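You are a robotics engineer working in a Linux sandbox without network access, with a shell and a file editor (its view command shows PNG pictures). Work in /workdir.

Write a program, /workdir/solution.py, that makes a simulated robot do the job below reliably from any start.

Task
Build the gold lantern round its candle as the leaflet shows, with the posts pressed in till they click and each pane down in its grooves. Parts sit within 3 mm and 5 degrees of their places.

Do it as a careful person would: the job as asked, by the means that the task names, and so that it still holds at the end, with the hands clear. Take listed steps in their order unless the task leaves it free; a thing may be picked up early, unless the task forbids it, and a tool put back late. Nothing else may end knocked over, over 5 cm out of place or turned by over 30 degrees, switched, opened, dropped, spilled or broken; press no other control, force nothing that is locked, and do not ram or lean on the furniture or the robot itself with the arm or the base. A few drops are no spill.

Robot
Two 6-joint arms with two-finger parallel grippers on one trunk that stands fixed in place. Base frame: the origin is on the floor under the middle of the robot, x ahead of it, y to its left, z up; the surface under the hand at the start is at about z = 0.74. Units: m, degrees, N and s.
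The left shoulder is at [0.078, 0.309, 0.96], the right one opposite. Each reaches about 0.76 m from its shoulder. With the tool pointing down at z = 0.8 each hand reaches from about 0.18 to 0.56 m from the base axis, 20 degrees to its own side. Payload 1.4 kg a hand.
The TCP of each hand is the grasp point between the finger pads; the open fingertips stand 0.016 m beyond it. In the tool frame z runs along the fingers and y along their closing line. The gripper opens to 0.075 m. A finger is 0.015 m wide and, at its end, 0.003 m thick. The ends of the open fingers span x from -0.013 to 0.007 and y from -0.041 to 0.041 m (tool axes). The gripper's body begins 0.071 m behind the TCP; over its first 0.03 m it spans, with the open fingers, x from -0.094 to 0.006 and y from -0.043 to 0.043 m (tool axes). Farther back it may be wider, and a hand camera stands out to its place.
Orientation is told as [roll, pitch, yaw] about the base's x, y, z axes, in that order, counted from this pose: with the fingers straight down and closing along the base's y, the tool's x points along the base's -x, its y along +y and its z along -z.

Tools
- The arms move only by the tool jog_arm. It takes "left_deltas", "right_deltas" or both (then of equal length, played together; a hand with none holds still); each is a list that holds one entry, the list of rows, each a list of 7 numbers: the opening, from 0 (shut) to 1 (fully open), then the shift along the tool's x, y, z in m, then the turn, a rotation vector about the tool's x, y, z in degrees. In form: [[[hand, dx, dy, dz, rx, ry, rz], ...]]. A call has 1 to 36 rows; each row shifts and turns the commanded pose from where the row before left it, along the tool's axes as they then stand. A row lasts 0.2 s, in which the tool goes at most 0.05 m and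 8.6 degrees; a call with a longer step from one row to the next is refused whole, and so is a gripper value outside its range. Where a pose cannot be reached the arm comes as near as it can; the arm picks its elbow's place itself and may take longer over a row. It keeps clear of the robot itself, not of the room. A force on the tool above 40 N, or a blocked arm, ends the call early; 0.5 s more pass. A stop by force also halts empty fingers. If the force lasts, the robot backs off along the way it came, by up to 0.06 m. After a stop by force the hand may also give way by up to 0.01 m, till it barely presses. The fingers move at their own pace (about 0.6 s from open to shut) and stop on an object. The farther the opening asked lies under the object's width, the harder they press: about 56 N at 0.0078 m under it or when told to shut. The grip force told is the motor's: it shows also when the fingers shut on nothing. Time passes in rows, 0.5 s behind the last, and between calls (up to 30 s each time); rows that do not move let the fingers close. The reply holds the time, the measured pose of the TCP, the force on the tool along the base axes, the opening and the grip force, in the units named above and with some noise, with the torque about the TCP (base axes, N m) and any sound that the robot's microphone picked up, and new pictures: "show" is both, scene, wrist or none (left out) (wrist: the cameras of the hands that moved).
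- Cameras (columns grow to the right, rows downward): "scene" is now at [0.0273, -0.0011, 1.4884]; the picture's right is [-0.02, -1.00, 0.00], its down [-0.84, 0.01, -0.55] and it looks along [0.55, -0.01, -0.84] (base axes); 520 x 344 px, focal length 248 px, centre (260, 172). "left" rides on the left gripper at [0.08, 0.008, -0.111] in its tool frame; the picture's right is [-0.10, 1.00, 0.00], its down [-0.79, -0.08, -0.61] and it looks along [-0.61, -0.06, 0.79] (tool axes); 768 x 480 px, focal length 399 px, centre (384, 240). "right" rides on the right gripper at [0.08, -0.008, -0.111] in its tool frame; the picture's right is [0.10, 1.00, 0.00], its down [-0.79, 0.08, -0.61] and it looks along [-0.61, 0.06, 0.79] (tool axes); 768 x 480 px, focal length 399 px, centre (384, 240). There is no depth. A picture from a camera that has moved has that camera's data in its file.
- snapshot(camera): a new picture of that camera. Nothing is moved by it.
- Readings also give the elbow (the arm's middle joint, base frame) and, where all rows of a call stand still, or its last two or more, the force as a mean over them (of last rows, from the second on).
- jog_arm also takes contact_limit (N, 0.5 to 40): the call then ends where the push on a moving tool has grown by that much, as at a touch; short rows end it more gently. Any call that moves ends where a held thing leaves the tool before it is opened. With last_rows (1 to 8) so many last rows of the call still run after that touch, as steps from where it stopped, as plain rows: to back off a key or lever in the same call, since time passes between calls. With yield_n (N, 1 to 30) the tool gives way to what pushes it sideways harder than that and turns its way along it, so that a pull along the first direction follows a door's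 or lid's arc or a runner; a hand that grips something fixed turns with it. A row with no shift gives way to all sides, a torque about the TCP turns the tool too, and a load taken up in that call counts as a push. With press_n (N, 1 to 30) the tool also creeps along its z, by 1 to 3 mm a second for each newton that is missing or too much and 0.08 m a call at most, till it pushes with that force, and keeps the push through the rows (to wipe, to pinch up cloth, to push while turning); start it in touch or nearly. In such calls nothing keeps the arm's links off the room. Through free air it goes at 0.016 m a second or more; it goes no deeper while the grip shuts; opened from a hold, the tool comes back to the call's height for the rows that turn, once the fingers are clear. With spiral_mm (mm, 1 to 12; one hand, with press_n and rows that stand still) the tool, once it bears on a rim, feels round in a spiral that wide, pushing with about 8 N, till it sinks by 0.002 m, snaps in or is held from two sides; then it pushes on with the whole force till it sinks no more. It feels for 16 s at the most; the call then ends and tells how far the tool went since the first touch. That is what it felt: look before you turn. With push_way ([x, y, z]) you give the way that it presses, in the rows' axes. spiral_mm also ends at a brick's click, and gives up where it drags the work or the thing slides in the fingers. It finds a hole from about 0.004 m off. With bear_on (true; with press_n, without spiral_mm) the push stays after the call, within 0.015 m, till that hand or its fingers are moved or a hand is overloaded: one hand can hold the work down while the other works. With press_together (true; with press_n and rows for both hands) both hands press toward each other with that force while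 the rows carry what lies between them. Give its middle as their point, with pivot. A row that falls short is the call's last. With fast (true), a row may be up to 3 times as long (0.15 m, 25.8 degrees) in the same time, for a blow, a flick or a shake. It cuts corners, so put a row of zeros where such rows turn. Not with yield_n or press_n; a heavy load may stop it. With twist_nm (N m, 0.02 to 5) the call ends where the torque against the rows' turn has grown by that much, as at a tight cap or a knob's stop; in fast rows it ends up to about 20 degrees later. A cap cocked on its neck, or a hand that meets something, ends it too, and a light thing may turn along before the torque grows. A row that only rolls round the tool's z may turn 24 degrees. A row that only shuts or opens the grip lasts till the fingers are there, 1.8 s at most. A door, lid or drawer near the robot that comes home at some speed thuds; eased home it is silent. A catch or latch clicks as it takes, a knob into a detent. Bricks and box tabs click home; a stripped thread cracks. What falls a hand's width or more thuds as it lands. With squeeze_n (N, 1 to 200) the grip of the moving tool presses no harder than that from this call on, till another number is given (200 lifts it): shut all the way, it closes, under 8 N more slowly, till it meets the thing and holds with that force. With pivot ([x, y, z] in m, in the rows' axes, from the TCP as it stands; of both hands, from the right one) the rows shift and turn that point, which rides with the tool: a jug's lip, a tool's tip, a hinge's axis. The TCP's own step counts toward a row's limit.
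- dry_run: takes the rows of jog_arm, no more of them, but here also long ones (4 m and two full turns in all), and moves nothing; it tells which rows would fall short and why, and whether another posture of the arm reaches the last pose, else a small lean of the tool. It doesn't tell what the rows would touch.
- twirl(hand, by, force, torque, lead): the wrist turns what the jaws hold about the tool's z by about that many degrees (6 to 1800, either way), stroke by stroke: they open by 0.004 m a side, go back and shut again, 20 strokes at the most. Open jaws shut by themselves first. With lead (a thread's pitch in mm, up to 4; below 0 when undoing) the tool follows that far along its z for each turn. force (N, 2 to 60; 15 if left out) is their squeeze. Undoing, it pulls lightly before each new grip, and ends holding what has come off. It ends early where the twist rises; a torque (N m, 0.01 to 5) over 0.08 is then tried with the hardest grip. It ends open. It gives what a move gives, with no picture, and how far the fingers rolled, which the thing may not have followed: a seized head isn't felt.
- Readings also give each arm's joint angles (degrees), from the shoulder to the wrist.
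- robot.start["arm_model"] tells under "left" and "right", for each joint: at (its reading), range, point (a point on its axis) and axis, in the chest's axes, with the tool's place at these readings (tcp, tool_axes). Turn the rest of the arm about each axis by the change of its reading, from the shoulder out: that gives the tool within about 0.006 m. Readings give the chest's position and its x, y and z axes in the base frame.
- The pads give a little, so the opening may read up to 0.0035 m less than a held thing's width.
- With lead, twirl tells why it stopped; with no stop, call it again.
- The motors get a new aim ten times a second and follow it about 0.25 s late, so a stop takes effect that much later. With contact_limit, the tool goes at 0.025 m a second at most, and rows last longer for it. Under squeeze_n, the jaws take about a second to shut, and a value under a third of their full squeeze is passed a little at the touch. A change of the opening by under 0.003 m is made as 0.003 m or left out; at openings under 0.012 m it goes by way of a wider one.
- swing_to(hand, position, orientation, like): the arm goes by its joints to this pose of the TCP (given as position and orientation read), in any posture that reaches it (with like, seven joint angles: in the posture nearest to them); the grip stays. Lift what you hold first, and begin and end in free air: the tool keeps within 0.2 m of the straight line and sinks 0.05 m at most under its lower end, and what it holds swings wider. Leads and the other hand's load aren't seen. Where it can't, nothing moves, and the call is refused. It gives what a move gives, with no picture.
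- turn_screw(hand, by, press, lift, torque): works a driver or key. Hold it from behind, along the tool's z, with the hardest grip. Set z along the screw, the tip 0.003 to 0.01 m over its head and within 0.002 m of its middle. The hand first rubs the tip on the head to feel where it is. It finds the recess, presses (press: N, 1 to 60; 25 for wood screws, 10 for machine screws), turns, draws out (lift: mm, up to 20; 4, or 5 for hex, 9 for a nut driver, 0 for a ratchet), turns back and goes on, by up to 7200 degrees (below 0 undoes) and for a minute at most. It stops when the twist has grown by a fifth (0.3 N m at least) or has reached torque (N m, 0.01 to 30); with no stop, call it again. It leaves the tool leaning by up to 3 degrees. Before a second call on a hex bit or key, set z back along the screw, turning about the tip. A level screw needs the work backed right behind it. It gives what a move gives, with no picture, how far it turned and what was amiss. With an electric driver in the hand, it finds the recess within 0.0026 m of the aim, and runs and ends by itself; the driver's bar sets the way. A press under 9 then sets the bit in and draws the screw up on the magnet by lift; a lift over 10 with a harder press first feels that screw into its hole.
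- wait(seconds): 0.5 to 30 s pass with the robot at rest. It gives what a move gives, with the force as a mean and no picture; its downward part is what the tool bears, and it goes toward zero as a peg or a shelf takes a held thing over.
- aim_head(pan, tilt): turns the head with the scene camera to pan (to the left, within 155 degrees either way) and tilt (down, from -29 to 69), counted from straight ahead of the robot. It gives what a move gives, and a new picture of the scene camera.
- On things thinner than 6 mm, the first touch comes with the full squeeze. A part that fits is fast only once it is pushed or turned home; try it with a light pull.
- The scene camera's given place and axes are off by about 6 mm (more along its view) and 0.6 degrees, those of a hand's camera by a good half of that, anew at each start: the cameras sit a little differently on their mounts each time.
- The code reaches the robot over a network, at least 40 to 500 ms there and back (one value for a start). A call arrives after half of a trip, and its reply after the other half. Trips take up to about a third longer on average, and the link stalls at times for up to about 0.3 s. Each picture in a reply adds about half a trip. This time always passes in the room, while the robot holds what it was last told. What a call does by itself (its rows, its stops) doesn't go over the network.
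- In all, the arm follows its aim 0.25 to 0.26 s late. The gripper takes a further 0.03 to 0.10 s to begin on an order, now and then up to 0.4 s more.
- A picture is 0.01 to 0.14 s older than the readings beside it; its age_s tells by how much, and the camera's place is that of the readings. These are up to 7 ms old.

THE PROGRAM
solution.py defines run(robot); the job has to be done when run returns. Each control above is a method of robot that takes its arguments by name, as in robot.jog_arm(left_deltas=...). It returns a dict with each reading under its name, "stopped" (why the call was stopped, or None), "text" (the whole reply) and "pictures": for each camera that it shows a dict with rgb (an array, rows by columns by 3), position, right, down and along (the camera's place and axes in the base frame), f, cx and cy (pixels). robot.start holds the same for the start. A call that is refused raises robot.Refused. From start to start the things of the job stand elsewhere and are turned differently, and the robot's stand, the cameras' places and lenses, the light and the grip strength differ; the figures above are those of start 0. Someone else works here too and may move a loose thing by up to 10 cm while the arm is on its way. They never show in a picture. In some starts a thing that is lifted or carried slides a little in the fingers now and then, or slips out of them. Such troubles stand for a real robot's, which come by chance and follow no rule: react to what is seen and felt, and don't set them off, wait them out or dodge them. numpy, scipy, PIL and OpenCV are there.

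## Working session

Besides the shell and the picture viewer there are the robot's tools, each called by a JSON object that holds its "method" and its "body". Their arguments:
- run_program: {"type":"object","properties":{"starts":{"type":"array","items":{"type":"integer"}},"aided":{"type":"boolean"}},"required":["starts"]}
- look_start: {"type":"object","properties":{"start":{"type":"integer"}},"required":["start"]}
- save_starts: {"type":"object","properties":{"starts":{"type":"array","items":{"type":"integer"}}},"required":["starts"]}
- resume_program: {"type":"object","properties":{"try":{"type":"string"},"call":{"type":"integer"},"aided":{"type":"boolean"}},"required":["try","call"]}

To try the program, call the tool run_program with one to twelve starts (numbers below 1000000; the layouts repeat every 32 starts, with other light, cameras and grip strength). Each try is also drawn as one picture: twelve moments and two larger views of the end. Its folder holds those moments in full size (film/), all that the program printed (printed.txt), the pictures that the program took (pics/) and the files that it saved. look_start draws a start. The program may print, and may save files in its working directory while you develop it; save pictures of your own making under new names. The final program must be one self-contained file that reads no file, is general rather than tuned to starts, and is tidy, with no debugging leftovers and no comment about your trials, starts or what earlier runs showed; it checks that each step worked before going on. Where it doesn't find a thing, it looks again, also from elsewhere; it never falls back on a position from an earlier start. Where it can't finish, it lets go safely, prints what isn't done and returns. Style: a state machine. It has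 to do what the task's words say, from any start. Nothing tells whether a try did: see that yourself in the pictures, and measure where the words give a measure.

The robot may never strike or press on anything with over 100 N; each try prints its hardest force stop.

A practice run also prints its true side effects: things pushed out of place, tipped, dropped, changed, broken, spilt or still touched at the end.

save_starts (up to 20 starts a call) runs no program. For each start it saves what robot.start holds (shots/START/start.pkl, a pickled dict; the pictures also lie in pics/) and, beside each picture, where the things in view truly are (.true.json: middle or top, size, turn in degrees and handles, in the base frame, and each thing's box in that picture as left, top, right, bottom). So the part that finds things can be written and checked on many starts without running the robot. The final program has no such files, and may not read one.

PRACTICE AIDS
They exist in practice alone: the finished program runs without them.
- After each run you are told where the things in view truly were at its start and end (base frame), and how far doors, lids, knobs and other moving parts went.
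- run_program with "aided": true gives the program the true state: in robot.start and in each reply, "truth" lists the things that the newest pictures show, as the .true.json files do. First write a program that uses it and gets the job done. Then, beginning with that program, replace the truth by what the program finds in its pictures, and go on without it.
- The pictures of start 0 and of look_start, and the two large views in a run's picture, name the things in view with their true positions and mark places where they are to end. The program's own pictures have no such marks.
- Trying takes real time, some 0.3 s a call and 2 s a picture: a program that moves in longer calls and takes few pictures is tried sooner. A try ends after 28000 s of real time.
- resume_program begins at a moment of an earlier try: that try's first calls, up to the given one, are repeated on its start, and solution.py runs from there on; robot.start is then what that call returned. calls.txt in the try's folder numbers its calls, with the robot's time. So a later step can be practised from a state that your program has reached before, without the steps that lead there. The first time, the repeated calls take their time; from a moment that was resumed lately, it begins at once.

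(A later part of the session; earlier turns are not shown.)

View /workdir/view/a.png

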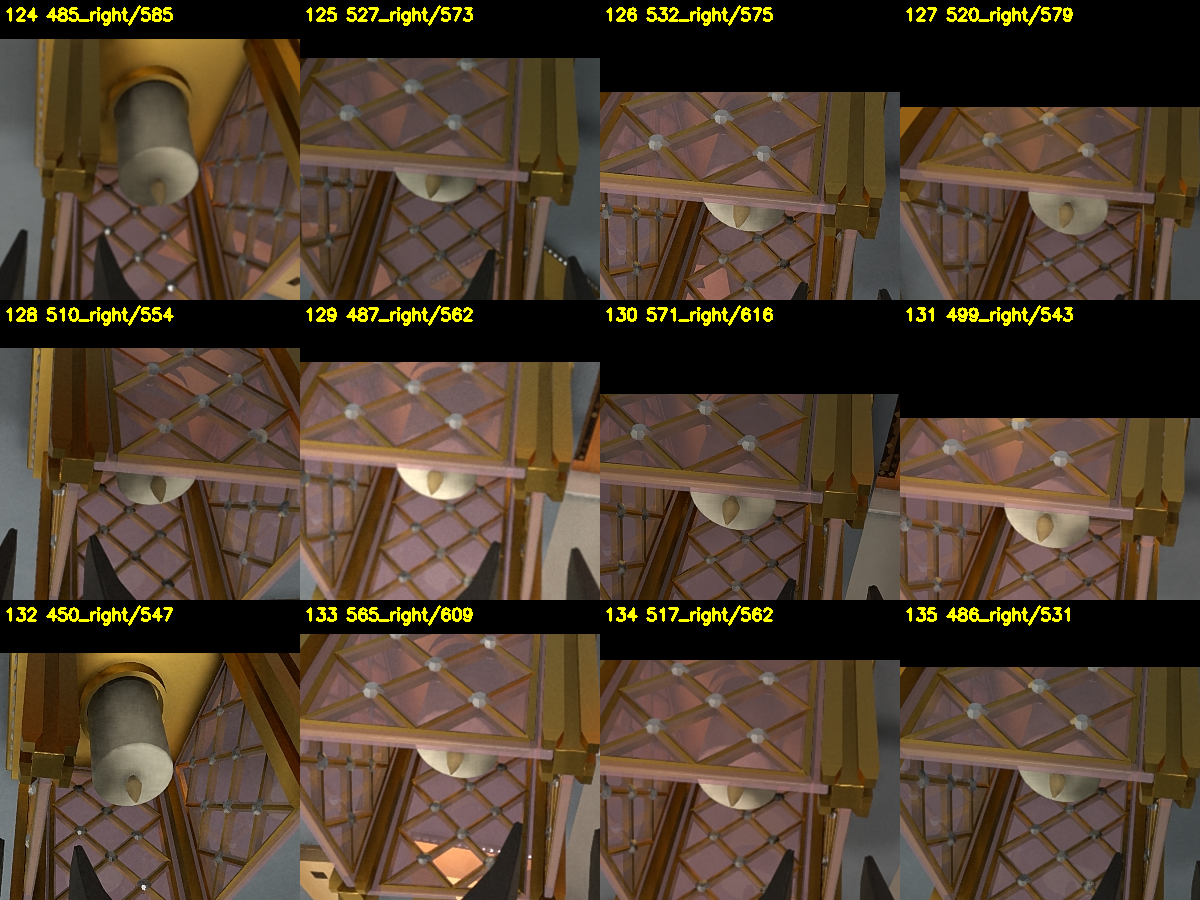

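```bash
cd /workdir; python - <<'EOF'
import cv2,numpy as np
I=[]
for s,ns in ((124,(7,24,42,61)),(127,(7,531,535,579))):
    row=[]
    for n in ns:
        a=cv2.resize(cv2.imread('runs/071_start%d/pics/%03d_scene.png'%(s,n)),(400,265));cv2.putText(a,'%d/%d'%(s,n),(4,20),0,.6,(0,255,255),2);row.append(a)
    I.append(np.hstack(row))
cv2.imwrite('view/b.png',np.vstack(I))
EOF
```

```text
(no output)
```

View /workdir/view/b.png

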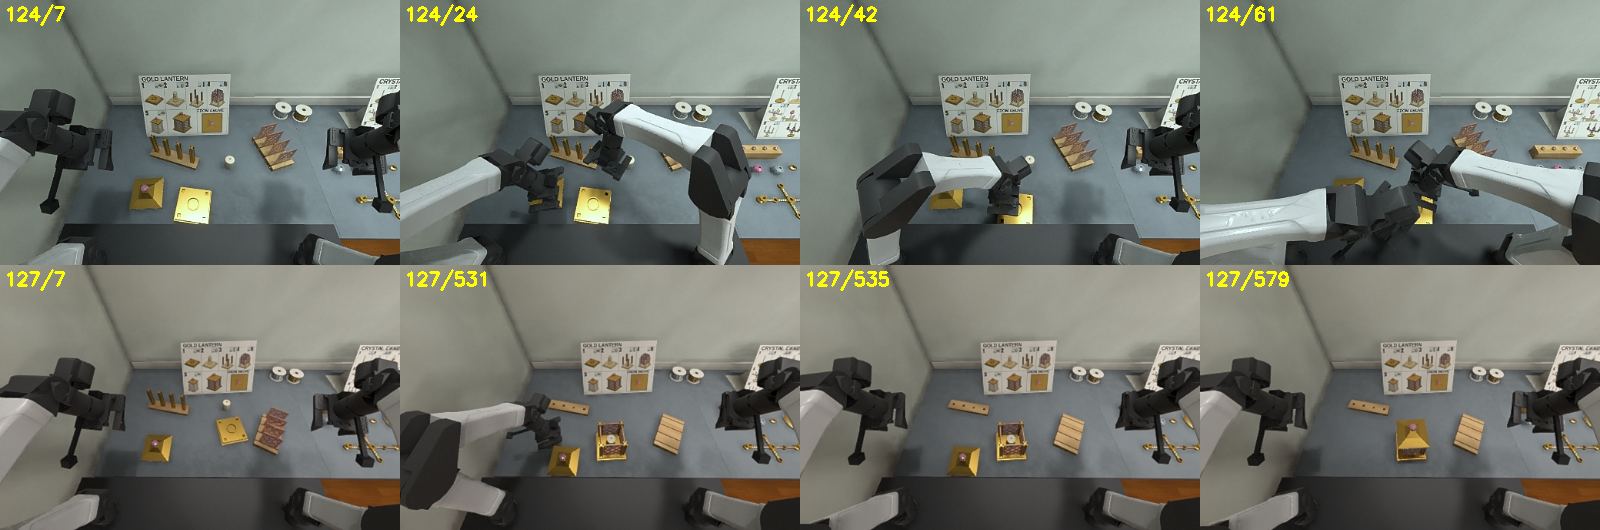

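```bash
cd /workdir; cmp solution.py runs/071_start135/solution.py && echo same; sed -n 1,18p solution.py; grep -n "#" solution.py | grep -v -- "-----" | cut -c1-130; grep -n -i -E "print\(|trial|start [0-9]|debug|todo|earlier run" solution.py | cut -c1-140; cat runs/071_start*/printed.txt | sort | uniq -c
```

```text
same
"""Builds the gold lantern on its base: the candle, four posts, four panes, and the roof.

Things are found by their colours in the scene camera. One running estimate of the things, the cameras
and the soft arms is then fitted to the edges in each picture. One hand sets a part in while the other
watches from the side. The state machine is Builder, at the end of this file.
"""
import contextlib
import itertools

import cv2
import numpy as np
from scipy.sparse.csgraph import dijkstra
from scipy.spatial import ConvexHull
from scipy.spatial.distance import cdist
from scipy.spatial.transform import Rotation

TABLE = 0.74

20:# Rigid geometry. Poses are 4 x 4 matrices in metres; angles are in degrees.
114:# The arms' kinematics, for many postures at once
205:# Shapes: convex solids that hide things, and edges that show in pictures
374:# Bulk, for keeping clear: boxes for what stands, balls for what moves
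391:# Half length, half width, bottom, top and corner radius, in mm.
501:# What is believed about the places of cameras, hands and things
607:# Pictures, and fitting the edges of known shapes to them
824:# Searching the whole table for a thing by its colours
939:# An arm: where it truly is, and how to move it
1117:# Routes through free air
1203:# The bench: all things, and keeping track of them
1433:# Choosing grips, a place to watch from, and a site for the base
1689:# Taking things and setting them in
2002:# What lies where the fingers cannot get round it is pressed on and slid away. A flat
2003:# pane is too wide for them: it is slid to a stop and tipped up against that.
2186:# Hunting for a thing that is lost, and may have fallen
2188:# A thing's colour, the height of its middle, and points (mm) that fill its outline.
2362:# The state machine. Each state is a method that returns the next one.
1334:        def trial(length, angle):
1345:        unmoved = trial(0, 0)[0]
1347:            results = [trial(length, angle) for length in range(-8, 25, 8) for angle in range(-24, 25, 12)]
1409:        before, trials = (dict(vars(thing)), self.belief.save()), []
1414:            trials.append((score + shown, (dict(vars(thing)), self.belief.save())))
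1416:        merit, (attributes, state) = max([(needed, before)] + trials, key=lambda trial: trial[0])
2378:                print("Trouble:", trouble)
2474:        print("The lantern is built.")
2499:                    print("Trouble:", trouble)
2502:        print("Not done:", ", ".join(counts) or "the last check")
2510:                print(f"The {thing.kind} has slipped out of the fingers.")
     12 The lantern is built.
      1 The roof has slipped out of the fingers.
      1 Trouble: the base is not seen where it should be
      1 Trouble: the left arm did not get there: stopped in row 9 (left hand): the held thing left the tool; the commanded pose is now the measured one
      1 Trouble: the roof is not seen where it should be
```

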